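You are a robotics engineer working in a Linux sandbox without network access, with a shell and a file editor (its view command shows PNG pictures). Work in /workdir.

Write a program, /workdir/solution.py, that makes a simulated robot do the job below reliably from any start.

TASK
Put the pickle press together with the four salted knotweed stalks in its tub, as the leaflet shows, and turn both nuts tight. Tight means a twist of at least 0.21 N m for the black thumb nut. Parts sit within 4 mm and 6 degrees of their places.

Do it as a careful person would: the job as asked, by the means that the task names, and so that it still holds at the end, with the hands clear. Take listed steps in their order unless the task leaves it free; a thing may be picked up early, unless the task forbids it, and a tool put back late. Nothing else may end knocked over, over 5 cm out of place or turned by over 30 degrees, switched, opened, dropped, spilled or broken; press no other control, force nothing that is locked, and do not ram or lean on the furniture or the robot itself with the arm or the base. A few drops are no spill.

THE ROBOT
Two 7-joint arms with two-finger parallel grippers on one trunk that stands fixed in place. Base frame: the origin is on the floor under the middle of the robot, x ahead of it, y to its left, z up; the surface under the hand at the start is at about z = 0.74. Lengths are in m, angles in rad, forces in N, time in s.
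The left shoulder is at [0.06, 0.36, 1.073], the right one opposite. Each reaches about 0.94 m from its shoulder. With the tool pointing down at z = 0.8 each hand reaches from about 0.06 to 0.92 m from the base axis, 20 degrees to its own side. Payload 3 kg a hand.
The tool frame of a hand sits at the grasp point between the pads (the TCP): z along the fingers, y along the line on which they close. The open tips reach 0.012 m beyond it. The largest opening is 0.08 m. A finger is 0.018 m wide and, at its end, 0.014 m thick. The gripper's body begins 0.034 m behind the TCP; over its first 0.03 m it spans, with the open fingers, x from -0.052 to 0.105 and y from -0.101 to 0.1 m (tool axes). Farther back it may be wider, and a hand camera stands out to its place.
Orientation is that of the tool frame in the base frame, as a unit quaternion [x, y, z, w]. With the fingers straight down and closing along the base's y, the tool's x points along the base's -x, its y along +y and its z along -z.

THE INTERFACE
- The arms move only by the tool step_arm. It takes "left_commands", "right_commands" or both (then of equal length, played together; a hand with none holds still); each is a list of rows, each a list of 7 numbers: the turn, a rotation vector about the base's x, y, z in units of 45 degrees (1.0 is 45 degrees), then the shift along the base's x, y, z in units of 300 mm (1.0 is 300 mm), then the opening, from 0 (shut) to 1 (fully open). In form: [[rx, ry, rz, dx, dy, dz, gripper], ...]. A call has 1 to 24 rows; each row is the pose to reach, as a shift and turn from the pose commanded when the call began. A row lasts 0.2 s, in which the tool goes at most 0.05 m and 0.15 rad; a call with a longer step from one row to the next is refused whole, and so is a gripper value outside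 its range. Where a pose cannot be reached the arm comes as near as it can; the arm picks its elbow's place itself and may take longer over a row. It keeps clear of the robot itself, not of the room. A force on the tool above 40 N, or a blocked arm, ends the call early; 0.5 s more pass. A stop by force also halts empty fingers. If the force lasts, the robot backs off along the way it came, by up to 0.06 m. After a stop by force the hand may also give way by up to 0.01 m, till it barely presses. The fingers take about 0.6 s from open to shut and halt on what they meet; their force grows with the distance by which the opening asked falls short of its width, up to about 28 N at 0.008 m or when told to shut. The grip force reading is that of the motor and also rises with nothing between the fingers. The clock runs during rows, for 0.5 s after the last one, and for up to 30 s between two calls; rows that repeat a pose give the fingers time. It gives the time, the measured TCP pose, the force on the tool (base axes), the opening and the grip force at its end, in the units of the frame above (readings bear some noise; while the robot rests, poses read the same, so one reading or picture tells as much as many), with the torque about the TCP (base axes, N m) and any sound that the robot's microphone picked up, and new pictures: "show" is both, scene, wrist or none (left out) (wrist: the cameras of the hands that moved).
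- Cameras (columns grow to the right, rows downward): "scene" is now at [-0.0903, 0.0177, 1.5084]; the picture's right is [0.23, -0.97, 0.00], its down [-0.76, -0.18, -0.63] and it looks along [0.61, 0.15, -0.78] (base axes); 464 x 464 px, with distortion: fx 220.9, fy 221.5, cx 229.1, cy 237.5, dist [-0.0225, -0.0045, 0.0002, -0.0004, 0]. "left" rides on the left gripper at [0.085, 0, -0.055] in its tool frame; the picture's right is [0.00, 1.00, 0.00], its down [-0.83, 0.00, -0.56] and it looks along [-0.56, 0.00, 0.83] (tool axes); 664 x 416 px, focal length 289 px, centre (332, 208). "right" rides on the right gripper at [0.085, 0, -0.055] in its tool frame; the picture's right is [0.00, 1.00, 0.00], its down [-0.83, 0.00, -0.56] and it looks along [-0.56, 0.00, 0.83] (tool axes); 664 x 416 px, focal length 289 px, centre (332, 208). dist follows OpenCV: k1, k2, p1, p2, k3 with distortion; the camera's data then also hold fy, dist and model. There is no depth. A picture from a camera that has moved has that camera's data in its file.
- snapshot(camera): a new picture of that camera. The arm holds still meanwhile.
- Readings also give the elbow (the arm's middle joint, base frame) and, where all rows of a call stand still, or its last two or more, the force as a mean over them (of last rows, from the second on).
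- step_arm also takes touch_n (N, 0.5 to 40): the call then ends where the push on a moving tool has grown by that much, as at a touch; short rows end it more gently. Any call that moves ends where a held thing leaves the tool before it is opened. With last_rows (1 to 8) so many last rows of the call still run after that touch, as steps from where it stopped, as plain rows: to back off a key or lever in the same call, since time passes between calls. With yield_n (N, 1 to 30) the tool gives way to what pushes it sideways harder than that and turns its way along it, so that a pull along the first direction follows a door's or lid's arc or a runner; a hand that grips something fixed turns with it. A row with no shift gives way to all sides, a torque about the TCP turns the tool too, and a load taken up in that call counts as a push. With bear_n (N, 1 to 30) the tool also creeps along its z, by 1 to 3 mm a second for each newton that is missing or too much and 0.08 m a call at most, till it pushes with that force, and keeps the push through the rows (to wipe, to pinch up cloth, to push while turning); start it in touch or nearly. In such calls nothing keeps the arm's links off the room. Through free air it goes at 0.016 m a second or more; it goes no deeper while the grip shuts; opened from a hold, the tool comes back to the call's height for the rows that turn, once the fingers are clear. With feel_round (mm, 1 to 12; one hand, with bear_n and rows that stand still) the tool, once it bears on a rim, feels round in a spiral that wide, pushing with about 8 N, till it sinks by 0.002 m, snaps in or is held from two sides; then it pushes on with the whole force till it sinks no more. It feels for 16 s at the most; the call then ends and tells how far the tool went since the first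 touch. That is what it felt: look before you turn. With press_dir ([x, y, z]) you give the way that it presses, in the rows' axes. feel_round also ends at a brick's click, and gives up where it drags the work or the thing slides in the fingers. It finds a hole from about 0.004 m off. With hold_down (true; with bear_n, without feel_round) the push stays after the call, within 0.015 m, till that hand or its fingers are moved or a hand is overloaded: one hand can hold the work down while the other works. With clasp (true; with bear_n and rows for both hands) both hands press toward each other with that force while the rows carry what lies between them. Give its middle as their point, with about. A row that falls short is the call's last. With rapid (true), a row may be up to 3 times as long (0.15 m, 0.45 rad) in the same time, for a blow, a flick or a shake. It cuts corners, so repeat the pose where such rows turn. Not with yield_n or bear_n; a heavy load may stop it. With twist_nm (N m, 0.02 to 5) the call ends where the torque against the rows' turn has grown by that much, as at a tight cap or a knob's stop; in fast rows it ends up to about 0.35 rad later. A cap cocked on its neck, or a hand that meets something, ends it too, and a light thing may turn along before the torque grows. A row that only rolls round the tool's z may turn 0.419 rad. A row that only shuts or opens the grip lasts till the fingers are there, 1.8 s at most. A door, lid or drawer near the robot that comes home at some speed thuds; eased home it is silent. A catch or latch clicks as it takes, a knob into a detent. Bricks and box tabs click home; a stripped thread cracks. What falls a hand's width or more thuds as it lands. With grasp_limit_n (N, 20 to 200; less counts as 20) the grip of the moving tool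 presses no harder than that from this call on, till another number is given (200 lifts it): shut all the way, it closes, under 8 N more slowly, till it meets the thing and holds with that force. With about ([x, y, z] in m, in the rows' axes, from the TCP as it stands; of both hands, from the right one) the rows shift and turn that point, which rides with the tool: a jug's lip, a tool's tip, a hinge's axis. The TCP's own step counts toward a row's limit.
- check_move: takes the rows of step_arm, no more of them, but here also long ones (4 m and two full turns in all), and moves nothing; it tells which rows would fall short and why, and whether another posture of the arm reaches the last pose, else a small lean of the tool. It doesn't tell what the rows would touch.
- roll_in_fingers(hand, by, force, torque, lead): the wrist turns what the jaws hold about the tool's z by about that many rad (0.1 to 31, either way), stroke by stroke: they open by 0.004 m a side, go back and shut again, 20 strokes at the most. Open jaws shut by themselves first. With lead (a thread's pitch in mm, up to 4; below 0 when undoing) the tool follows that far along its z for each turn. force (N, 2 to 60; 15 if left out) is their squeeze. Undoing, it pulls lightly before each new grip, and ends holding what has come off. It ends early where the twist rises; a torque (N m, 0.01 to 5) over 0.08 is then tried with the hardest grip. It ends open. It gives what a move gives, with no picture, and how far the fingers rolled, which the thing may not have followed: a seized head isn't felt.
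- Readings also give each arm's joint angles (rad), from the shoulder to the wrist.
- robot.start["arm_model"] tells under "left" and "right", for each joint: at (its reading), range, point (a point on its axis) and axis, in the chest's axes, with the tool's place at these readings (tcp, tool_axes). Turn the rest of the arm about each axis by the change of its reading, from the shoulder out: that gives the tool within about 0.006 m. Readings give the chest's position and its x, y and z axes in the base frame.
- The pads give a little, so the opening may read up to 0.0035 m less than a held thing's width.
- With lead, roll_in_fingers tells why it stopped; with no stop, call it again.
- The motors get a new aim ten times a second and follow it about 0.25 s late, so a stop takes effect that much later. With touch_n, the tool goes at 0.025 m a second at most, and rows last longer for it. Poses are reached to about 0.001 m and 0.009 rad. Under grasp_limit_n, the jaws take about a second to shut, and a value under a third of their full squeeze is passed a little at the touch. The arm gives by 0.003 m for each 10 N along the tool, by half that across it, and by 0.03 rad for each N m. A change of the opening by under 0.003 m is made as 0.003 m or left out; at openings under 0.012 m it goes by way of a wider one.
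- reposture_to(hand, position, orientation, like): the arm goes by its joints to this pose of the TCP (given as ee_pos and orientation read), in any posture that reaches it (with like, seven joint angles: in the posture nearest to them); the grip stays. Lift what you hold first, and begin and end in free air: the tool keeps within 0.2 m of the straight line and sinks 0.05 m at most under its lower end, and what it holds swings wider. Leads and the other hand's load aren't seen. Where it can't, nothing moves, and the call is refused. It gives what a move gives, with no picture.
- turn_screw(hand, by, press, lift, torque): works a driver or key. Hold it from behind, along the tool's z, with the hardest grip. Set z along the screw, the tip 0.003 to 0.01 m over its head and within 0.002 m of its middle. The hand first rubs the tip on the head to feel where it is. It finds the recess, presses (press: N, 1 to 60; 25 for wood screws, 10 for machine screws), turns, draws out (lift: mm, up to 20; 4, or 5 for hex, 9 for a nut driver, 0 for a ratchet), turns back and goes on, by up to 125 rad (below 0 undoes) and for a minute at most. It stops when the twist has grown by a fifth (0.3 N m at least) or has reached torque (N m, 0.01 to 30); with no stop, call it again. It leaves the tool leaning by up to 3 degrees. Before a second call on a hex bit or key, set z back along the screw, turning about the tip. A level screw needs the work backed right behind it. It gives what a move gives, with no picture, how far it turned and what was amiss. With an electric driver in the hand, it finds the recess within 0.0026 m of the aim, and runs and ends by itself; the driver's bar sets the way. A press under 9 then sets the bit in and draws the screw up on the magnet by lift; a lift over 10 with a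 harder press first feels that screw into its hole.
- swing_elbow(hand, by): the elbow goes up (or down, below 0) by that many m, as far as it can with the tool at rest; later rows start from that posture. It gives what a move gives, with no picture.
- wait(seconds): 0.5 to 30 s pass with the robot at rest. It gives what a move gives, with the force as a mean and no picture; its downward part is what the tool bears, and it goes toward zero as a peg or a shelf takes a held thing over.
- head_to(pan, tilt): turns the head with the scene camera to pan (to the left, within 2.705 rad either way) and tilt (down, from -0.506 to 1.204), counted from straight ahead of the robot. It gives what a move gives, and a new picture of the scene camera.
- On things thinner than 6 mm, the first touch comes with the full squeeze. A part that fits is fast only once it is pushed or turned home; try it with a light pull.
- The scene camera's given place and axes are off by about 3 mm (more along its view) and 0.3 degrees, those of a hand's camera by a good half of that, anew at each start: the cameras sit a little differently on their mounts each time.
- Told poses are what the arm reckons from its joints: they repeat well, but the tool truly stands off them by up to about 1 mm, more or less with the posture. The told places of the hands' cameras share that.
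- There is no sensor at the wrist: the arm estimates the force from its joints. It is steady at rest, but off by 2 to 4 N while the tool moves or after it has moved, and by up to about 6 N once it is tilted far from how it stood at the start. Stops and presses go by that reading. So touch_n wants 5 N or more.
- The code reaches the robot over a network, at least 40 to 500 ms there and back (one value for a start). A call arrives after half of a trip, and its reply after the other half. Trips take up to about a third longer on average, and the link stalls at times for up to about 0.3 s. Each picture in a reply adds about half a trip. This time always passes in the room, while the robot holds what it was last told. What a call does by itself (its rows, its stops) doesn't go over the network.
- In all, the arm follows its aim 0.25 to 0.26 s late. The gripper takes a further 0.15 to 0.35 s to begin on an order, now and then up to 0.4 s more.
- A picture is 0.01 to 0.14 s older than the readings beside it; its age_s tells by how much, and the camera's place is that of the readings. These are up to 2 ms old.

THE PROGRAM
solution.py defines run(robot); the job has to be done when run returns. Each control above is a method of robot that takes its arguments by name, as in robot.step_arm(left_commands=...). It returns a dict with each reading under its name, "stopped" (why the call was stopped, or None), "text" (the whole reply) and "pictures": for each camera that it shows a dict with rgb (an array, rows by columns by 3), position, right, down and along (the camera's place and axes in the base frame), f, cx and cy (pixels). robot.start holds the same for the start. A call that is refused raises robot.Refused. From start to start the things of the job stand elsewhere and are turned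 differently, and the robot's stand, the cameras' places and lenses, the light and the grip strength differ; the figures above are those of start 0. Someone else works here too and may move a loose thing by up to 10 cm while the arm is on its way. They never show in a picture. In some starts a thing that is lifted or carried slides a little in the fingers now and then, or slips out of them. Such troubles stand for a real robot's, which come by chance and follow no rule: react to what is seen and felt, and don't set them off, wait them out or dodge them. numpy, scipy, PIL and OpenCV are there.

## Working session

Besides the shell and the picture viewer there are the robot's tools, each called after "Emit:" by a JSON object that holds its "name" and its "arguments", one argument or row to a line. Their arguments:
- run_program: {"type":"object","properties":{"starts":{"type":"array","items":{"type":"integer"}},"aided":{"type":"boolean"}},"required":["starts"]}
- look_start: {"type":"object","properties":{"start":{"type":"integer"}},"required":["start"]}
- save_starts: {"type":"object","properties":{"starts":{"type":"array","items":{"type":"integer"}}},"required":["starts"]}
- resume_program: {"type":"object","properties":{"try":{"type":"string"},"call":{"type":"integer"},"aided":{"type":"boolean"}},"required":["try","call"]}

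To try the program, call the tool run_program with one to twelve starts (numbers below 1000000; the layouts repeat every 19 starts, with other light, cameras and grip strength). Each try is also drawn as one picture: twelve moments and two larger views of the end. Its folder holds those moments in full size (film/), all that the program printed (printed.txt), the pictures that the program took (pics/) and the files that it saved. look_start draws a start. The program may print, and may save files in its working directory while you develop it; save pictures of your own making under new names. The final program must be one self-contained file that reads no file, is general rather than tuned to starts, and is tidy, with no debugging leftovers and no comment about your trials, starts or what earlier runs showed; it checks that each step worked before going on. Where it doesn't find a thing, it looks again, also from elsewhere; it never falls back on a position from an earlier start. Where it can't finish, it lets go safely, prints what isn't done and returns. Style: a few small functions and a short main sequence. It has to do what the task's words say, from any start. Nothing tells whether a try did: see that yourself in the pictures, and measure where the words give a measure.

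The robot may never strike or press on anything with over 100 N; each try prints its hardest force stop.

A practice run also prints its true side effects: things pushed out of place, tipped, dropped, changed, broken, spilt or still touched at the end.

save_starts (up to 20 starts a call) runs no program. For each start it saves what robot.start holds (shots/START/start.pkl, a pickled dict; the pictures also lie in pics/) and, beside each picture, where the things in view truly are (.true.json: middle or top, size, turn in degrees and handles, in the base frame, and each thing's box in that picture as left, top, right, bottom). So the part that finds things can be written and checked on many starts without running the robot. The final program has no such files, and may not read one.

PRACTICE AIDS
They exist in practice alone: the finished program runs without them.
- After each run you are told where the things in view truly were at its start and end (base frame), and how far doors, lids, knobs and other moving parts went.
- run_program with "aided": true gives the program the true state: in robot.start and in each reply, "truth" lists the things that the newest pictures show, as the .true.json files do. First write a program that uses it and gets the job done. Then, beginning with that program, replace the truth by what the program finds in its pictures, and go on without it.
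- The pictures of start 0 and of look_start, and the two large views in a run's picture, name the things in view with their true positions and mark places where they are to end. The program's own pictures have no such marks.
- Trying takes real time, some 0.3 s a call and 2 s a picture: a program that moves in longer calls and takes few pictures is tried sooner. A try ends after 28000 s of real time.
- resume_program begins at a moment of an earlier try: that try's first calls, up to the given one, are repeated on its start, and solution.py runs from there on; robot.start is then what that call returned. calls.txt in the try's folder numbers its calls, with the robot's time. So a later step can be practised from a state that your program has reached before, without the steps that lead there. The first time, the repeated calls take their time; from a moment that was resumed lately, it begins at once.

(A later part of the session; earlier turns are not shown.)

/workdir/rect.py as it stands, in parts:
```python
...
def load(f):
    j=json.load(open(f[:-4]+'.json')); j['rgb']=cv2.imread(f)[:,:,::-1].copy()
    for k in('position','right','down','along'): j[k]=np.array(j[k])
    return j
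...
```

View /workdir/v/s0.png

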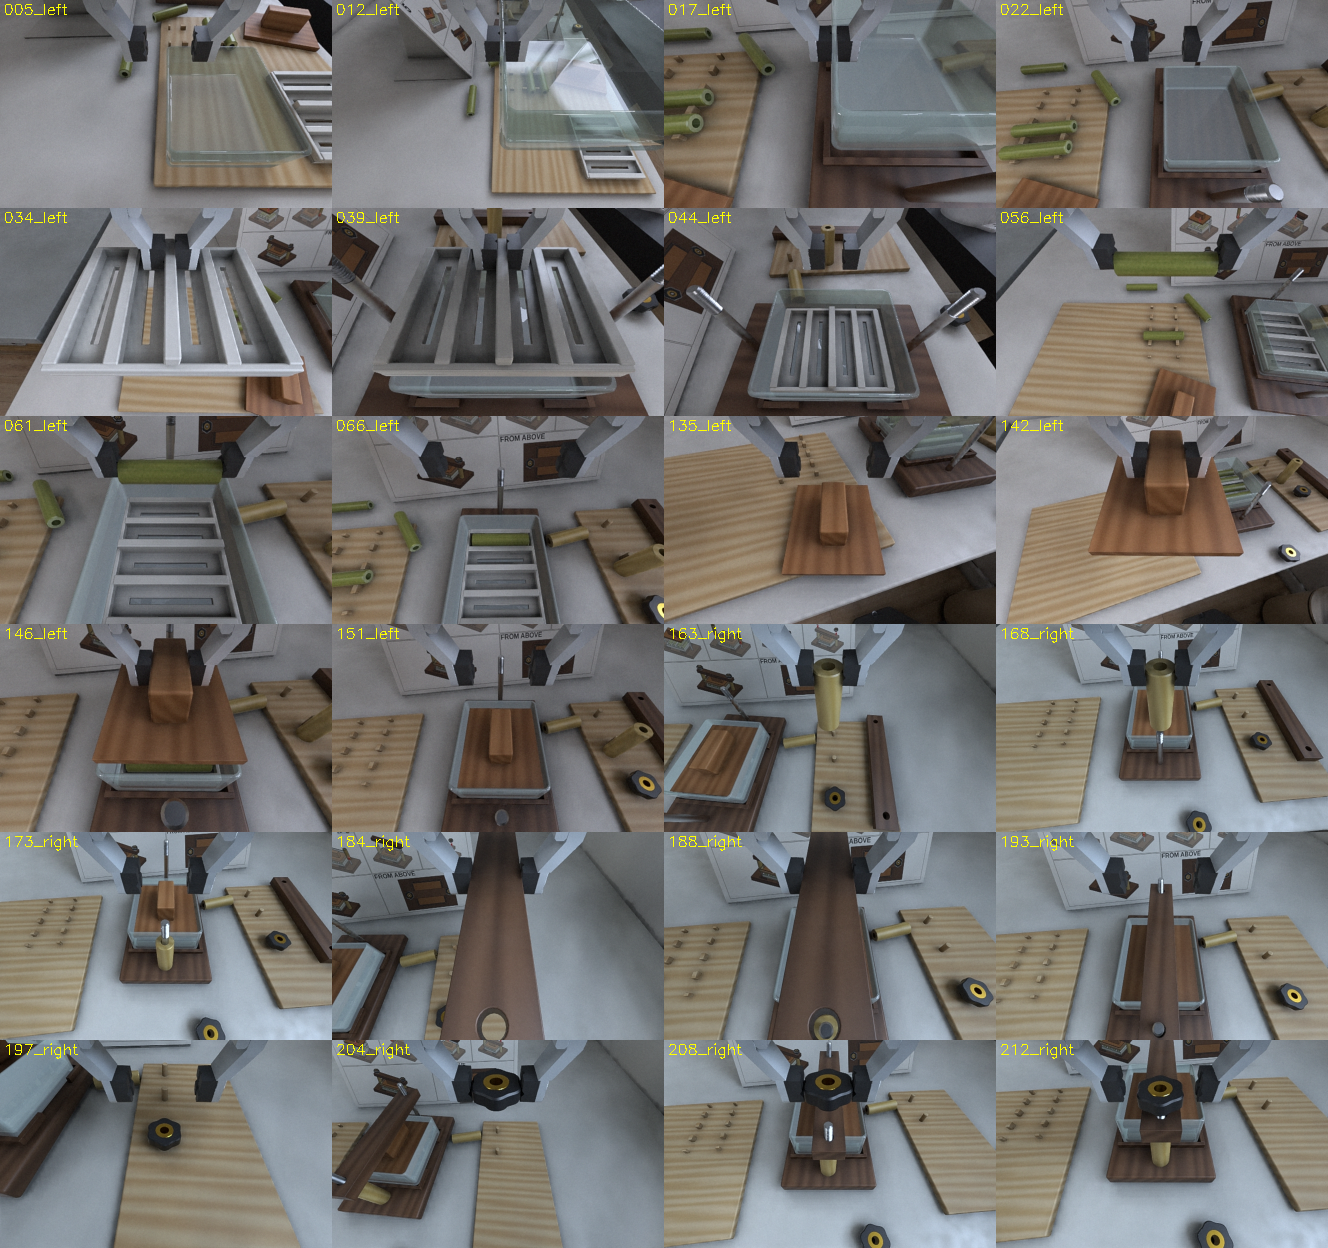

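```bash
cd /workdir; for r in 005 006; do sed -n '/^def run/,$p' runs/${r}_start0/solution.py; cut -c1-200 runs/${r}_start0/printed.txt | tail -45; ls runs/${r}_start0 | head; done; tail -5 runs/004_start0/printed.txt | cut -c1-600; tail -8 runs/004_start0/calls.txt | cut -c1-200
```

```text
def run(robot):
    b=Rob.__new__(Rob); b.r=robot; b.n=0; b.g={'right':0.6,'left':1}; h='right'; rad=np.radians
    b.last=robot.wait(seconds=0.5)
    def info(tag):
        l=b.last; print(tag,l['t'],l[h+'_ee_pos'],'yaw %.1f'%np.degrees(np.arctan2(-b.pose(h)[1][1,0],-b.pose(h)[1][0,0])),'F',l[h+'_wrist_force'],'T',l[h+'_wrist_torque'],'w',l[h+'_gripper_width'],l[h+'_gripper_force'],l['stopped'],{k:v for k,v in l.items() if not k.startswith(('left_','right_','chest','head','t','pic','stopped','left joints','right joints'))})
    def tr(): print('   ',[(t['centre'],t['yaw'],t['tilt']) for t in b.snap(h)['truth'] if 'nut' in t['name'] or 'base' in t['name']])
    p,R=b.pose(h); b.move(h,p-[0,0,0.003])
    b.last=robot.roll_in_fingers(hand=h,by=31,lead=1.25,force=15,torque=0.3); info('roll'); print([l for l in b.last['text'].split('\n') if not l.startswith(('left_','right_','chest','head'))]); tr()
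    b.last=robot.roll_in_fingers(hand=h,by=6,lead=1.25,force=15,torque=0.3); info('roll'); tr()
    p,R=b.pose(h); b.move(h,R=Rz(rad(30))@R,g=0.6); info('back'); b.move(h,g=0,hold=1); info('shut')
    for i in range(10):
        p,R=b.pose(h); b.move(h,R=Rz(rad(-2))@R,hold=2); info('twist')
        if abs(b.last['right_wrist_torque'][2])>0.5: break
    b.move(h,g=0.6,hold=2); info('open'); tr()
    b.move(h,b.pose(h)[0]+[0,0,0.08])
roll 364.6 [0.378, 0.0024, 0.8602] yaw -44.4 F [-0.1, 0.9, -0.6] T [-0.12, -0.13, 0.18] w 0.0504 0.0 None {'fingers rolled': 16.406, 'strokes': 6}
['t: 364.6', 'fingers rolled: 16.406', 'strokes: 6']
    [([0.461, -0.004, 0.798], -4.0, 0), ([0.378, 0.002, 0.848], -132.0, 0), ([0.291, -0.043, 0.748], -18.0, 0)]
roll 394.5 [0.378, 0.0021, 0.8595] yaw -28.1 F [-1.6, 1.8, -0.8] T [-0.17, -0.23, 0.05] w 0.0503 0.0 None {'fingers rolled': 6.004, 'strokes': 3}
    [([0.46, -0.004, 0.798], -4.0, 0), ([0.378, 0.002, 0.847], -115.0, 0), ([0.291, -0.043, 0.748], -18.0, 0)]
back 396.5 [0.3781, 0.0024, 0.8584] yaw 1.9 F [0.3, 1.5, -0.5] T [-0.14, -0.09, 0.06] w 0.0473 0.1 None {}
shut 398.2 [0.3781, 0.0025, 0.8591] yaw 1.7 F [0.5, 0.8, -0.1] T [-0.07, -0.12, 0.04] w 0.0281 28.2 None {}
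twist 399.6 [0.3781, 0.0025, 0.8591] yaw -0.3 F [0.9, 1.4, -0.8] T [-0.11, -0.1, 0.12] w 0.0281 28.0 None {}
twist 401.0 [0.3781, 0.0025, 0.8591] yaw -2.1 F [0.3, 1.5, -0.7] T [-0.05, 0.0, 0.1] w 0.0281 27.9 None {}
twist 402.4 [0.3781, 0.0025, 0.8591] yaw -4.1 F [0.7, 0.9, -0.5] T [-0.03, 0.01, 0.15] w 0.0281 28.1 None {}
twist 403.8 [0.3781, 0.0025, 0.8591] yaw -6.1 F [0.8, 1.9, -0.8] T [-0.15, 0.08, 0.2] w 0.0281 28.2 None {}
twist 405.2 [0.3781, 0.0025, 0.859] yaw -8.1 F [0.1, 1.7, -1.1] T [-0.15, 0.03, 0.24] w 0.0281 28.1 None {}
twist 406.6 [0.3781, 0.0025, 0.859] yaw -10.0 F [0.4, 2.1, -1.9] T [-0.21, 0.05, 0.14] w 0.0281 28.2 None {}
twist 408.0 [0.3781, 0.0025, 0.859] yaw -11.9 F [0.8, 1.4, -1.7] T [-0.15, 0.07, 0.21] w 0.0281 27.0 None {}
twist 409.4 [0.3781, 0.0025, 0.859] yaw -14.2 F [0.3, 2.1, -2.0] T [-0.24, 0.03, 0.15] w 0.0281 27.8 None {}
twist 410.7 [0.3781, 0.0025, 0.859] yaw -16.1 F [0.2, 0.9, -2.5] T [-0.12, -0.01, 0.09] w 0.0281 27.6 None {}
twist 412.1 [0.3781, 0.0025, 0.859] yaw -17.9 F [-0.5, 1.1, -2.2] T [-0.11, -0.02, 0.05] w 0.0281 28.3 None {}
open 413.9 [0.3781, 0.0025, 0.859] yaw -18.4 F [-0.6, 0.9, -1.5] T [-0.12, -0.06, 0.04] w 0.0481 0.1 None {}
    [([0.46, -0.004, 0.798], -4.0, 0), ([0.378, 0.002, 0.847], -139.0, 0), ([0.291, -0.043, 0.748], -18.0, 0)]
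calls.txt
film
film.png
pics
printed.txt
snap_001_right.pkl
snap_002_right.pkl
snap_003_right.pkl
solution.py
def run(robot):
    import time
    b=Rob.__new__(Rob); b.r=robot; b.n=0; b.g={'right':0.6,'left':1}; h='right'; rad=np.radians
    b.last=robot.wait(seconds=0.5); t0=time.time(); out=open('log.txt','w')
    def info(tag):
        l=b.last; print(tag,'%.0f'%(time.time()-t0),l['t'],l[h+'_ee_pos'],'yaw %.1f'%np.degrees(np.arctan2(-b.pose(h)[1][1,0],-b.pose(h)[1][0,0])),'q7',l['right_joint angles'][6],'F',l[h+'_wrist_force'],'Tz',l[h+'_wrist_torque'][2],'w',l[h+'_gripper_width'],(l['stopped'] or '')[:50],{k:v for k,v in l.items() if not k.startswith(('left_','right_','chest','head','t','pic','stopped','left joints','right joints'))} or '',file=out,flush=True)
    def tr(): print('   ',[(t['centre'][2],t['yaw']) for t in b.snap(h)['truth'] if ('nut' in t['name'] and t['centre'][2]>.8) or 'base' in t['name']],file=out)
    def roll(a,step,g,dz=0,**k):
        n=int(np.ceil(abs(a)/step)); b.g[h]=g
        b.last=robot.step_arm(right_commands=[[0,0,a*(i+1)/n/45,0,0,dz*(i+1)/n/.3,g] for i in range(n)],**k)
    p,R=b.pose(h); b.move(h,p-[0,0,0.003]); roll(180,23,.6); info('wind'); tr()
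    for i in range(4):
        b.move(h,g=0); info('shut'); roll(-240,23,0,-0.0008); info('turn'); b.move(h,g=.55); roll(240,23,.55); info('back')
    tr(); b.move(h,g=0); info('shut')
    for i in range(3): b.last=robot.wait(seconds=0.5); info('rest')
    for k in range(4):
        for i in range(8):
            roll(-30,5,0,-0.0001,twist_nm=0.35); info('slow')
            if b.last['stopped']: break
        tr()
        if b.last['stopped']: break
        b.move(h,g=.55); roll(240,23,.55); b.move(h,g=0); info('shut')
    for i in range(8):
        roll(-2,2,0); info('more'); tr()
    b.move(h,g=0.6,hold=2); info('open'); tr()
    b.move(h,b.pose(h)[0]+[0,0,0.08])
calls.txt
film
film.png
log.txt
pics
printed.txt
snap_001_right.pkl
snap_002_right.pkl
snap_003_right.pkl
snap_004_right.pkl

    [([0.378, 0.003, 0.852], 86.0, 0), ([0.291, -0.043, 0.748], -18.0, 0)]
roll 296.9 [0.3781, 0.0031, 0.8653] [0.037, 0.999, 0.004, 0.005] F [0.8, 0.6, 0.1] w 0.0503 0.0 None {'fingers rolled': 6.283, 'strokes': 3}

    [([0.378, 0.002, 0.851], 87.0, 0), ([0.291, -0.043, 0.748], -18.0, 0)]
175 234.3 s step_arm
176 236.1 s step_arm
177 236.3 s snapshot
178 238.4 s step_arm
179 267.0 s roll_in_fingers
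180 267.2 s snapshot
181 296.9 s roll_in_fingers
182 297.2 s snapshot
```

```bash
cd /workdir; cut -c1-170 runs/006_start0/log.txt; grep -A1 -E "^(down|shut|up|hover|placed)" runs/004_start0/printed.txt | cut -c1-150 | grep -E "placed|hover|down" | tail -32
```

```text
wind 4 302.6 [0.3777, 0.0029, 0.8623] yaw 176.4 q7 -1.953 F [0.8, 0.4, 0.0] Tz 0.04 w 0.0473  
    [(0.798, -4.0), (0.851, 87.0)]
shut 7 304.9 [0.3776, 0.003, 0.8625] yaw 175.9 q7 -1.946 F [0.8, 0.6, 0.0] Tz 0.09 w 0.0322  
turn 15 308.1 [0.3781, 0.0024, 0.8618] yaw -64.3 q7 2.047 F [0.4, 0.0, -1.3] Tz 0.07 w 0.0322  
back 19 312.4 [0.3777, 0.0023, 0.8612] yaw 176.6 q7 -1.962 F [0.6, 0.4, 0.5] Tz 0.03 w 0.0442  
shut 23 314.3 [0.3775, 0.0026, 0.8614] yaw 176.2 q7 -1.955 F [0.3, 0.4, 0.3] Tz 0.07 w 0.0322  
turn 33 317.4 [0.3774, 0.0027, 0.8605] yaw -64.0 q7 2.033 F [0.1, 0.3, 0.6] Tz 0.12 w 0.0322  
back 39 321.8 [0.3779, 0.0028, 0.861] yaw 176.3 q7 -1.948 F [0.8, 0.9, -0.6] Tz 0.2 w 0.0442  
shut 43 323.7 [0.3779, 0.0026, 0.8609] yaw 175.9 q7 -1.941 F [1.1, 0.0, -0.3] Tz 0.11 w 0.0322  
turn 52 326.7 [0.3773, 0.0029, 0.8601] yaw -64.3 q7 2.051 F [-1.0, 2.2, -0.6] Tz -0.04 w 0.0322  
back 57 331.2 [0.3778, 0.0024, 0.8602] yaw 176.1 q7 -1.955 F [-0.1, 1.8, -1.2] Tz 0.07 w 0.0442  
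shut 62 333.1 [0.3779, 0.0026, 0.8602] yaw 175.8 q7 -1.946 F [0.6, 0.9, -1.0] Tz 0.12 w 0.0322  
turn 74 336.1 [0.3772, 0.0028, 0.8593] yaw -64.3 q7 2.04 F [-2.5, -1.3, -1.2] Tz 0.01 w 0.0322  
back 81 340.3 [0.3773, 0.0028, 0.8591] yaw 176.4 q7 -1.939 F [-0.9, -0.4, -1.1] Tz 0.15 w 0.0442  
    [(0.798, -4.0), (0.848, -154.0)]
shut 87 342.7 [0.3774, 0.0025, 0.8591] yaw 175.9 q7 -1.934 F [-0.8, 0.0, -1.3] Tz 0.15 w 0.0322  
rest 92 344.0 [0.3774, 0.0025, 0.8591] yaw 175.9 q7 -1.934 F [-0.7, 0.1, -1.4] Tz 0.15 w 0.0322  
rest 96 345.3 [0.3774, 0.0025, 0.8591] yaw 175.9 q7 -1.934 F [-0.9, 0.0, -1.3] Tz 0.16 w 0.0322  
rest 99 346.6 [0.3774, 0.0025, 0.8591] yaw 175.9 q7 -1.934 F [-0.8, 0.0, -1.2] Tz 0.15 w 0.0322  
slow 106 348.6 [0.3774, 0.0025, 0.859] yaw 145.8 q7 -1.463 F [0.0, 0.9, -0.4] Tz 0.09 w 0.0322  
slow 112 350.6 [0.3775, 0.0025, 0.8589] yaw 116.0 q7 -0.988 F [0.6, 1.3, 0.2] Tz 0.05 w 0.0322  
slow 119 352.6 [0.3775, 0.0025, 0.8588] yaw 86.1 q7 -0.503 F [0.7, 0.8, 0.6] Tz 0.16 w 0.0322  
slow 126 354.5 [0.3776, 0.0025, 0.859] yaw 55.7 q7 -0.002 F [-0.2, 1.0, -0.5] Tz 0.11 w 0.0322  
slow 132 356.5 [0.3776, 0.0024, 0.8589] yaw 26.0 q7 0.499 F [0.3, 0.8, -0.3] Tz 0.03 w 0.0322  
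slow 140 358.5 [0.3775, 0.0024, 0.8588] yaw -4.0 q7 1.007 F [0.1, -0.2, 0.0] Tz 0.06 w 0.0322  
slow 147 360.5 [0.3775, 0.0024, 0.8587] yaw -33.9 q7 1.527 F [-0.8, 1.0, -0.6] Tz 0.03 w 0.0322  
slow 154 362.5 [0.3774, 0.0024, 0.8586] yaw -64.3 q7 2.04 F [-0.4, 2.5, -2.2] Tz 0.08 w 0.0322  
    [(0.798, -4.0), (0.847, -34.0)]
shut 167 369.0 [0.3773, 0.0027, 0.8586] yaw 175.8 q7 -1.941 F [0.4, 1.6, -0.1] Tz 0.16 w 0.0322  
slow 174 370.9 [0.3774, 0.0028, 0.8585] yaw 146.0 q7 -1.471 F [-1.2, 1.4, -1.1] Tz 0.1 w 0.0322  
slow 181 372.9 [0.3774, 0.0028, 0.8584] yaw 115.9 q7 -0.993 F [0.6, 1.6, -0.5] Tz 0.0 w 0.0322  
slow 187 374.9 [0.3775, 0.0028, 0.8583] yaw 85.9 q7 -0.506 F [-1.5, 0.8, 0.1] Tz 0.11 w 0.0322  
slow 194 376.9 [0.3776, 0.0027, 0.8582] yaw 55.9 q7 -0.01 F [1.5, 0.1, -0.2] Tz 0.03 w 0.0322  
slow 200 378.9 [0.3776, 0.0026, 0.8581] yaw 25.9 q7 0.496 F [-1.0, 1.1, -0.9] Tz 0.09 w 0.0322  
slow 206 380.9 [0.3777, 0.0023, 0.8578] yaw -4.4 q7 1.009 F [0.2, -0.5, 1.1] Tz 0.05 w 0.0322  
slow 214 382.9 [0.3776, 0.0022, 0.8577] yaw -34.0 q7 1.525 F [-0.4, 0.3, -0.7] Tz 0.12 w 0.0322  
slow 220 385.0 [0.3776, 0.0022, 0.8576] yaw -63.9 q7 2.028 F [-0.7, 1.3, 0.0] Tz 0.13 w 0.0322  
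    [(0.798, -4.0), (0.846, 86.0)]
shut 233 391.6 [0.3778, 0.0024, 0.8574] yaw 175.9 q7 -1.946 F [-0.2, 0.5, -1.1] Tz 0.07 w 0.0322  
slow 241 393.6 [0.3778, 0.0022, 0.8573] yaw 146.1 q7 -1.477 F [-2.2, 2.6, -0.5] Tz 0.1 w 0.0322  
slow 250 396.4 [0.3777, 0.0021, 0.8573] yaw 116.4 q7 -1.007 F [-1.3, -1.4, 1.5] Tz 0.38 w 0.0322  
slow 257 398.8 [0.3776, 0.0028, 0.8573] yaw 86.2 q7 -0.508 F [1.8, 2.3, -1.2] Tz 0.37 w 0.0281  
slow 268 401.2 [0.3782, 0.0035, 0.8573] yaw 68.0 q7 -0.206 F [-0.4, 1.3, 0.8] Tz -0.21 w 0.0281 stopped in row 5 (right hand): the torque grew by  
    [(0.798, -9.0), (0.846, 9.0)]
more 275 402.7 [0.3778, 0.004, 0.8573] yaw 67.3 q7 -0.188 F [-1.3, 1.1, 2.5] Tz 0.58 w 0.0281  
    [(0.798, -9.0), (0.846, 8.0)]
more 283 404.2 [0.3778, 0.0042, 0.8569] yaw 65.5 q7 -0.157 F [-0.3, 4.2, -0.2] Tz 0.6 w 0.0281  
    [(0.798, -10.0), (0.846, 6.0)]
more 290 405.6 [0.3781, 0.0039, 0.8569] yaw 63.4 q7 -0.127 F [-0.1, 4.9, 0.0] Tz 0.69 w 0.0281  
    [(0.798, -11.0), (0.846, 4.0)]
more 298 407.2 [0.3783, 0.004, 0.8569] yaw 61.2 q7 -0.084 F [1.0, 2.6, 1.3] Tz 0.72 w 0.0281  
    [(0.798, -12.0), (0.846, 2.0)]
more 304 408.7 [0.3778, 0.004, 0.8569] yaw 59.4 q7 -0.056 F [-1.3, 0.4, 2.5] Tz 0.74 w 0.0281  
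    [(0.798, -14.0), (0.846, 0.0)]
more 312 410.1 [0.3781, 0.0041, 0.8568] yaw 57.0 q7 -0.014 F [2.1, 3.6, -1.2] Tz 0.35 w 0.0282  
    [(0.798, -15.0), (0.846, -2.0)]
more 320 411.6 [0.3783, 0.0036, 0.8571] yaw 55.2 q7 0.017 F [2.6, 1.7, -0.7] Tz 0.27 w 0.0282  
    [(0.798, -17.0), (0.846, -4.0)]
more 328 413.1 [0.378, 0.0039, 0.8571] yaw 53.0 q7 0.054 F [0.3, 1.3, 1.4] Tz 0.53 w 0.0282  
    [(0.798, -19.0), (0.846, -6.0)]
open 335 415.1 [0.3779, 0.0037, 0.8569] yaw 52.7 q7 0.059 F [-0.2, 0.2, 0.1] Tz 0.06 w 0.0482  
    [(0.798, -19.0), (0.846, -6.0)]
down tub 9.6 [0.5366, 0.3539, 0.7861] [0.698, 0.716, 0.001, 0.005] F [0.7, 0.4, 0.4] w 0.0316 0.0 None {}
hover [0.4656 0.0454 0.816 ] 19.9 [0.4654, 0.0457, 0.8151] [0.039, 0.999, -0.003, 0.0] F [-0.6, -0.7, -1.3] w 0.0028 28.1 None {}
placed tub 22.2 [0.4661, 0.0443, 0.7975] [0.039, 0.999, 0.0, 0.003] F [-1.1, 0.4, 0.3] w 0.0028 27.7 stopped in row 1 (left hand): the force on the to
down grid 33.3 [0.3884, 0.3503, 0.7676] [-0.016, 1.0, -0.001, -0.001] F [0.5, 1.1, 0.4] w 0.0118 0.0 None {}
hover [ 0.4594 -0.033   0.8335] 44.1 [0.4589, -0.0327, 0.8329] [0.735, 0.678, 0.001, 0.0] F [1.0, 0.5, -0.3] w 0.0063 28.2 None {}
placed grid 47.7 [0.4602, -0.0326, 0.7829] [0.733, 0.681, -0.001, -0.001] F [1.1, -0.2, 1.1] w 0.0063 28.4 stopped in row 2 (left hand): the force on 
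down stalk 59.7 [0.4423, 0.2018, 0.7696] [-0.013, 1.0, 0.0, 0.0] F [-1.4, 0.7, 1.6] w 0.08 0.0 None {}
hover [ 0.5007 -0.0062  0.832 ] 69.0 [0.5002, -0.0058, 0.8324] [0.038, 0.999, 0.0, 0.002] F [0.3, -0.1, -1.0] w 0.0701 28.0 None {}
placed stalk 71.2 [0.5019, -0.0068, 0.8177] [0.041, 0.999, -0.001, -0.003] F [0.1, 0.2, 2.5] w 0.0701 27.9 stopped in row 1 (left hand): the force on 
down stalk 81.5 [0.4705, 0.2039, 0.7681] [-0.014, 1.0, 0.001, -0.001] F [0.9, 0.2, 0.6] w 0.08 0.0 None {}
hover [ 0.4748 -0.0041  0.832 ] 92.7 [0.4751, -0.0038, 0.8307] [0.039, 0.999, 0.0, 0.0] F [0.1, 0.3, 1.0] w 0.0701 27.7 None {}
placed stalk 94.5 [0.4746, -0.0044, 0.8175] [0.039, 0.999, 0.0, 0.001] F [0.2, 0.8, 1.1] w 0.0701 27.6 None {}
down stalk 105.6 [0.5993, 0.2582, 0.7594] [-0.023, 1.0, 0.001, 0.0] F [0.9, 1.1, 1.0] w 0.08 0.0 None {}
hover [ 0.4488 -0.0021  0.832 ] 116.0 [0.4492, -0.002, 0.8316] [0.038, 0.999, 0.001, -0.004] F [0.1, -0.3, 0.4] w 0.0701 27.5 None {}
placed stalk 117.8 [0.4478, -0.0022, 0.8175] [0.043, 0.999, -0.001, 0.002] F [0.7, -1.0, 1.5] w 0.0701 27.6 None {}
down stalk 128.5 [0.5372, 0.1351, 0.7688] [0.479, 0.878, 0.0, 0.001] F [-0.5, 1.2, 1.6] w 0.08 0.0 None {}
hover [ 0.4229 -0.      0.832 ] 138.7 [0.4231, 0.0001, 0.8317] [0.038, 0.999, -0.002, -0.003] F [-0.5, 0.4, 0.6] w 0.0701 27.6 None {}
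placed stalk 140.8 [0.4229, 0.0001, 0.8175] [0.037, 0.999, -0.001, 0.001] F [0.3, 0.1, -0.1] w 0.0701 27.6 stopped in row 1 (left hand): the force on 
down plate 151.3 [0.3465, 0.1795, 0.7815] [0.144, 0.99, 0.0, -0.001] F [-0.8, -0.2, 1.4] w 0.048 0.0 None {}
hover [ 0.4618 -0.0031  0.8475] 160.4 [0.4625, -0.0029, 0.847] [0.038, 0.999, 0.001, 0.0] F [-0.5, -0.2, -0.5] w 0.0236 27.4 None {}
placed plate 163.2 [0.4612, -0.0036, 0.8174] [0.037, 0.999, 0.0, -0.001] F [0.3, 0.1, 0.0] w 0.0236 27.7 stopped in row 1 (left hand): the force on th
down sleeve 176.3 [0.4564, -0.1706, 0.8118] [0.0, 1.0, 0.0, 0.001] F [1.0, 1.3, -0.1] w 0.04 0.0 None {}
hover [0.3791 0.0034 0.935 ] 184.9 [0.379, 0.0029, 0.9349] [0.041, 0.999, -0.002, -0.001] F [0.6, 1.5, -1.2] w 0.019 28.1 None {}
placed sleeve 190.6 [0.3793, 0.0039, 0.8245] [0.037, 0.999, 0.003, 0.001] F [-1.2, 0.9, -0.1] w 0.0189 27.9 None {}
down bar 201.3 [0.4655, -0.2581, 0.7647] [0.043, 0.999, -0.001, 0.002] F [-1.0, 1.0, -0.2] w 0.0479 0.0 None {}
hover [ 0.4618 -0.0031  0.894 ] 211.0 [0.4626, -0.0041, 0.8936] [0.041, 0.999, 0.0, -0.001] F [1.5, 1.4, -1.7] w 0.0316 27.9 None {}
placed bar 214.8 [0.4613, -0.0034, 0.837] [0.037, 0.999, 0.0, -0.002] F [0.4, 1.7, 0.7] w 0.0316 27.7 stopped in row 2 (right hand): the force on the 
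down nut 225.4 [0.4062, -0.1795, 0.7664] [0.001, 1.0, 0.001, -0.001] F [1.1, 0.7, -0.7] w 0.0436 0.0 None {}
hover [0.3791 0.0034 0.898 ] 236.1 [0.3789, 0.0036, 0.8973] [0.04, 0.999, -0.002, 0.0] F [0.9, 1.8, -0.8] w 0.0322 27.7 None {}
placed nut 238.4 [0.3792, 0.0034, 0.8687] [0.036, 0.999, 0.003, -0.002] F [0.7, 1.1, -0.7] w 0.0322 28.1 None {}
```

```bash
cd /workdir; ls runs/00[78]*/log.txt; head -c 1800 $(ls runs/00[78]*/log.txt | head -1); echo; cat runs/004_start0/pics/017_left.json; python3 - <<'E'
import pickle
s=pickle.load(open('/workdir/shots/0/start.pkl','rb'))
print({k:(v if k not in('pictures','arm_model','text') else '...') for k,v in s.items()})
print({k:v for k,v in s['pictures']['left'].items() if k!='rgb'})
print(s['arm_model']['left'])
E
```

```text
runs/008_start12/log.txt
(0.25, 0.32) 15 0 left hand would fall short: row 1, 2, 3, 4, 5 (row 1: joint 4 at its end (1 is at the shoulder); short by 0.083 m and 0.087 rad; no clear posture reaches the last pose from here; it does with the tool turned by [0.0, 0.524, 0.0] rad about the base axes)
(0.25, 0.32) 15 -90 left hand would fall short: row 1, 2, 3, 4, 5 (row 1: the arm would meet the robot's body; short by 0.088 m and 0.576 rad; no clear posture reaches the last pose from here; it does with the tool turned by [0.0, 0.524, 0.0] rad about the base axes)
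(0.25, 0.32) 0 0 left hand would fall short: row 1, 2, 3, 4, 5 (row 1: joint 2, 4 at its end (1 is at the shoulder); short by 0.043 m and 0.0 rad; no clear posture reaches the last pose from here; it does with the tool turned by [-0.192, 0.192, 0.0] rad about the base axes)
(0.25, 0.32) 0 -90 left hand would fall short: row 1, 2, 3, 4, 5 (row 1: the arm would meet the robot's body; short by 0.049 m and 0.314 rad; no clear posture reaches the last pose from here; it does with the tool turned by [0.0, 0.262, 0.0] rad about the base axes)
(0.25, 0.32) -15 0 left hand would fall short: row 2, 3, 4, 5 (row 2: the arm would meet the robot's body; short by 0.013 m and 0.0 rad; another posture of the arm reaches the last pose)
(0.25, 0.32) -15 -90 left hand would fall short: row 2, 3, 4, 5 (row 2: the arm would meet the robot's body; short by 0.013 m and 0.0 rad; another posture of the arm reaches the last pose)
(0.25, 0.32) -30 0 every row is in reach
(0.25, 0.32) -30 -90 every row is in reach
(0.28, 0.32) 15 0 left hand would fall short: row 1, 2, 3, 4, 5 (row 1: joint 4 at its end (1 is at the shoulder); short by 0.06 m and 0.07 rad; no clear posture reaches the last pose from here; it does with the tool turned by [-0.175, 0.192, -0.052] rad abo
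{"position": [0.38, 0.0526, 0.87], "right": [0.0766, 0.9971, -0.0053], "down": [0.8248, -0.0604, 0.5622], "along": [0.5602, -0.0474, -0.827], "f": 289.2, "cx": 332.0, "cy": 208.0, "age_s": 0.042}{'stopped': None, 'text': '...', 't': 0.0, 'left_ee_pos': [0.4855, 0.2554, 1.0734], 'left_orientation': [0.0, 1.0, 0.0, 0.0], 'left_wrist_force': [0.0, 0.0, 0.0], 'left_wrist_torque': [0.0, 0.0, 0.0], 'left_gripper_width': 0.08, 'left_gripper_force': 0.0, 'left_joint angles': [0.105, -0.332, 0.129, 2.419, 0.049, 1.054, 0.202], 'left_elbow': [0.033, 0.3519, 1.3979], 'right_ee_pos': [0.6024, -0.2029, 1.0465], 'right_orientation': [0.0, 1.0, 0.0, 0.001], 'right_wrist_force': [0.0, 0.0, 0.0], 'right_wrist_torque': [0.0, 0.0, 0.0], 'right_gripper_width': 0.08, 'right_gripper_force': 0.1, 'right_joint angles': [0.199, 0.073, 0.084, 2.044, -0.007, 1.023, 0.288], 'right_elbow': [0.162, -0.332, 1.382], 'chest position': [0.0, -0.0003, 1.073], 'chest axes': [[1.0, 0.0, 0.0], [0.0, 1.0, 0.0], [0.0, 0.0, 1.0]], 'head pan, tilt': [0.236, 0.895], 'pictures': '...', 'arm_model': '...'}
{'position': array([0.4002, 0.2554, 1.128 ]), 'right': array([0.e+00, 1.e+00, 3.e-04]), 'down': array([ 8.271e-01, -2.000e-04,  5.619e-01]), 'along': array([ 5.619e-01,  3.000e-04, -8.271e-01]), 'f': 289.2, 'cx': 332.0, 'cy': 208.0, 'age_s': 0.019}
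{'at': [0.10437, -0.33249, 0.12881, 2.41815, 0.048, 1.05331, 0.20176], 'range': [[-2.86234, 2.86234], [-1.72788, 1.72788], [-2.86234, 2.86234], [0.10472, 3.03687], [-2.86234, 2.86234], [-0.57596, 3.12414], [-3.64774, 2.07694]], 'point': [[0.06, 0.36, 0.0], [0.06, 0.36, 0.0], [-0.0426, 0.3708, 0.2987], [0.0332, 0.3521, 0.3254], [0.3993, 0.2729, 0.2072], [0.3993, 0.2729, 0.2072], [0.4856, 0.2553, 0.1003]], 'axis': [[0.0, 0.0, -1.0], [0.1043, 0.9946, 0.0], [0.3246, -0.034, -0.9452], [0.2242, 0.9736, 0.0419], [-0.8516, 0.1748, 0.4943], [0.2012, 0.9796, 0.0002], [-0.0005, -0.0001, 1.0]], 'slides': [False, False, False, False, False, False, False], 'tcp': [0.4856, 0.2553, 0.0003], 'tool_axes': [[-1.0, 0.0008, -0.0005], [0.0008, 1.0, 0.0001], [0.0005, 0.0001, -1.0]]}
```

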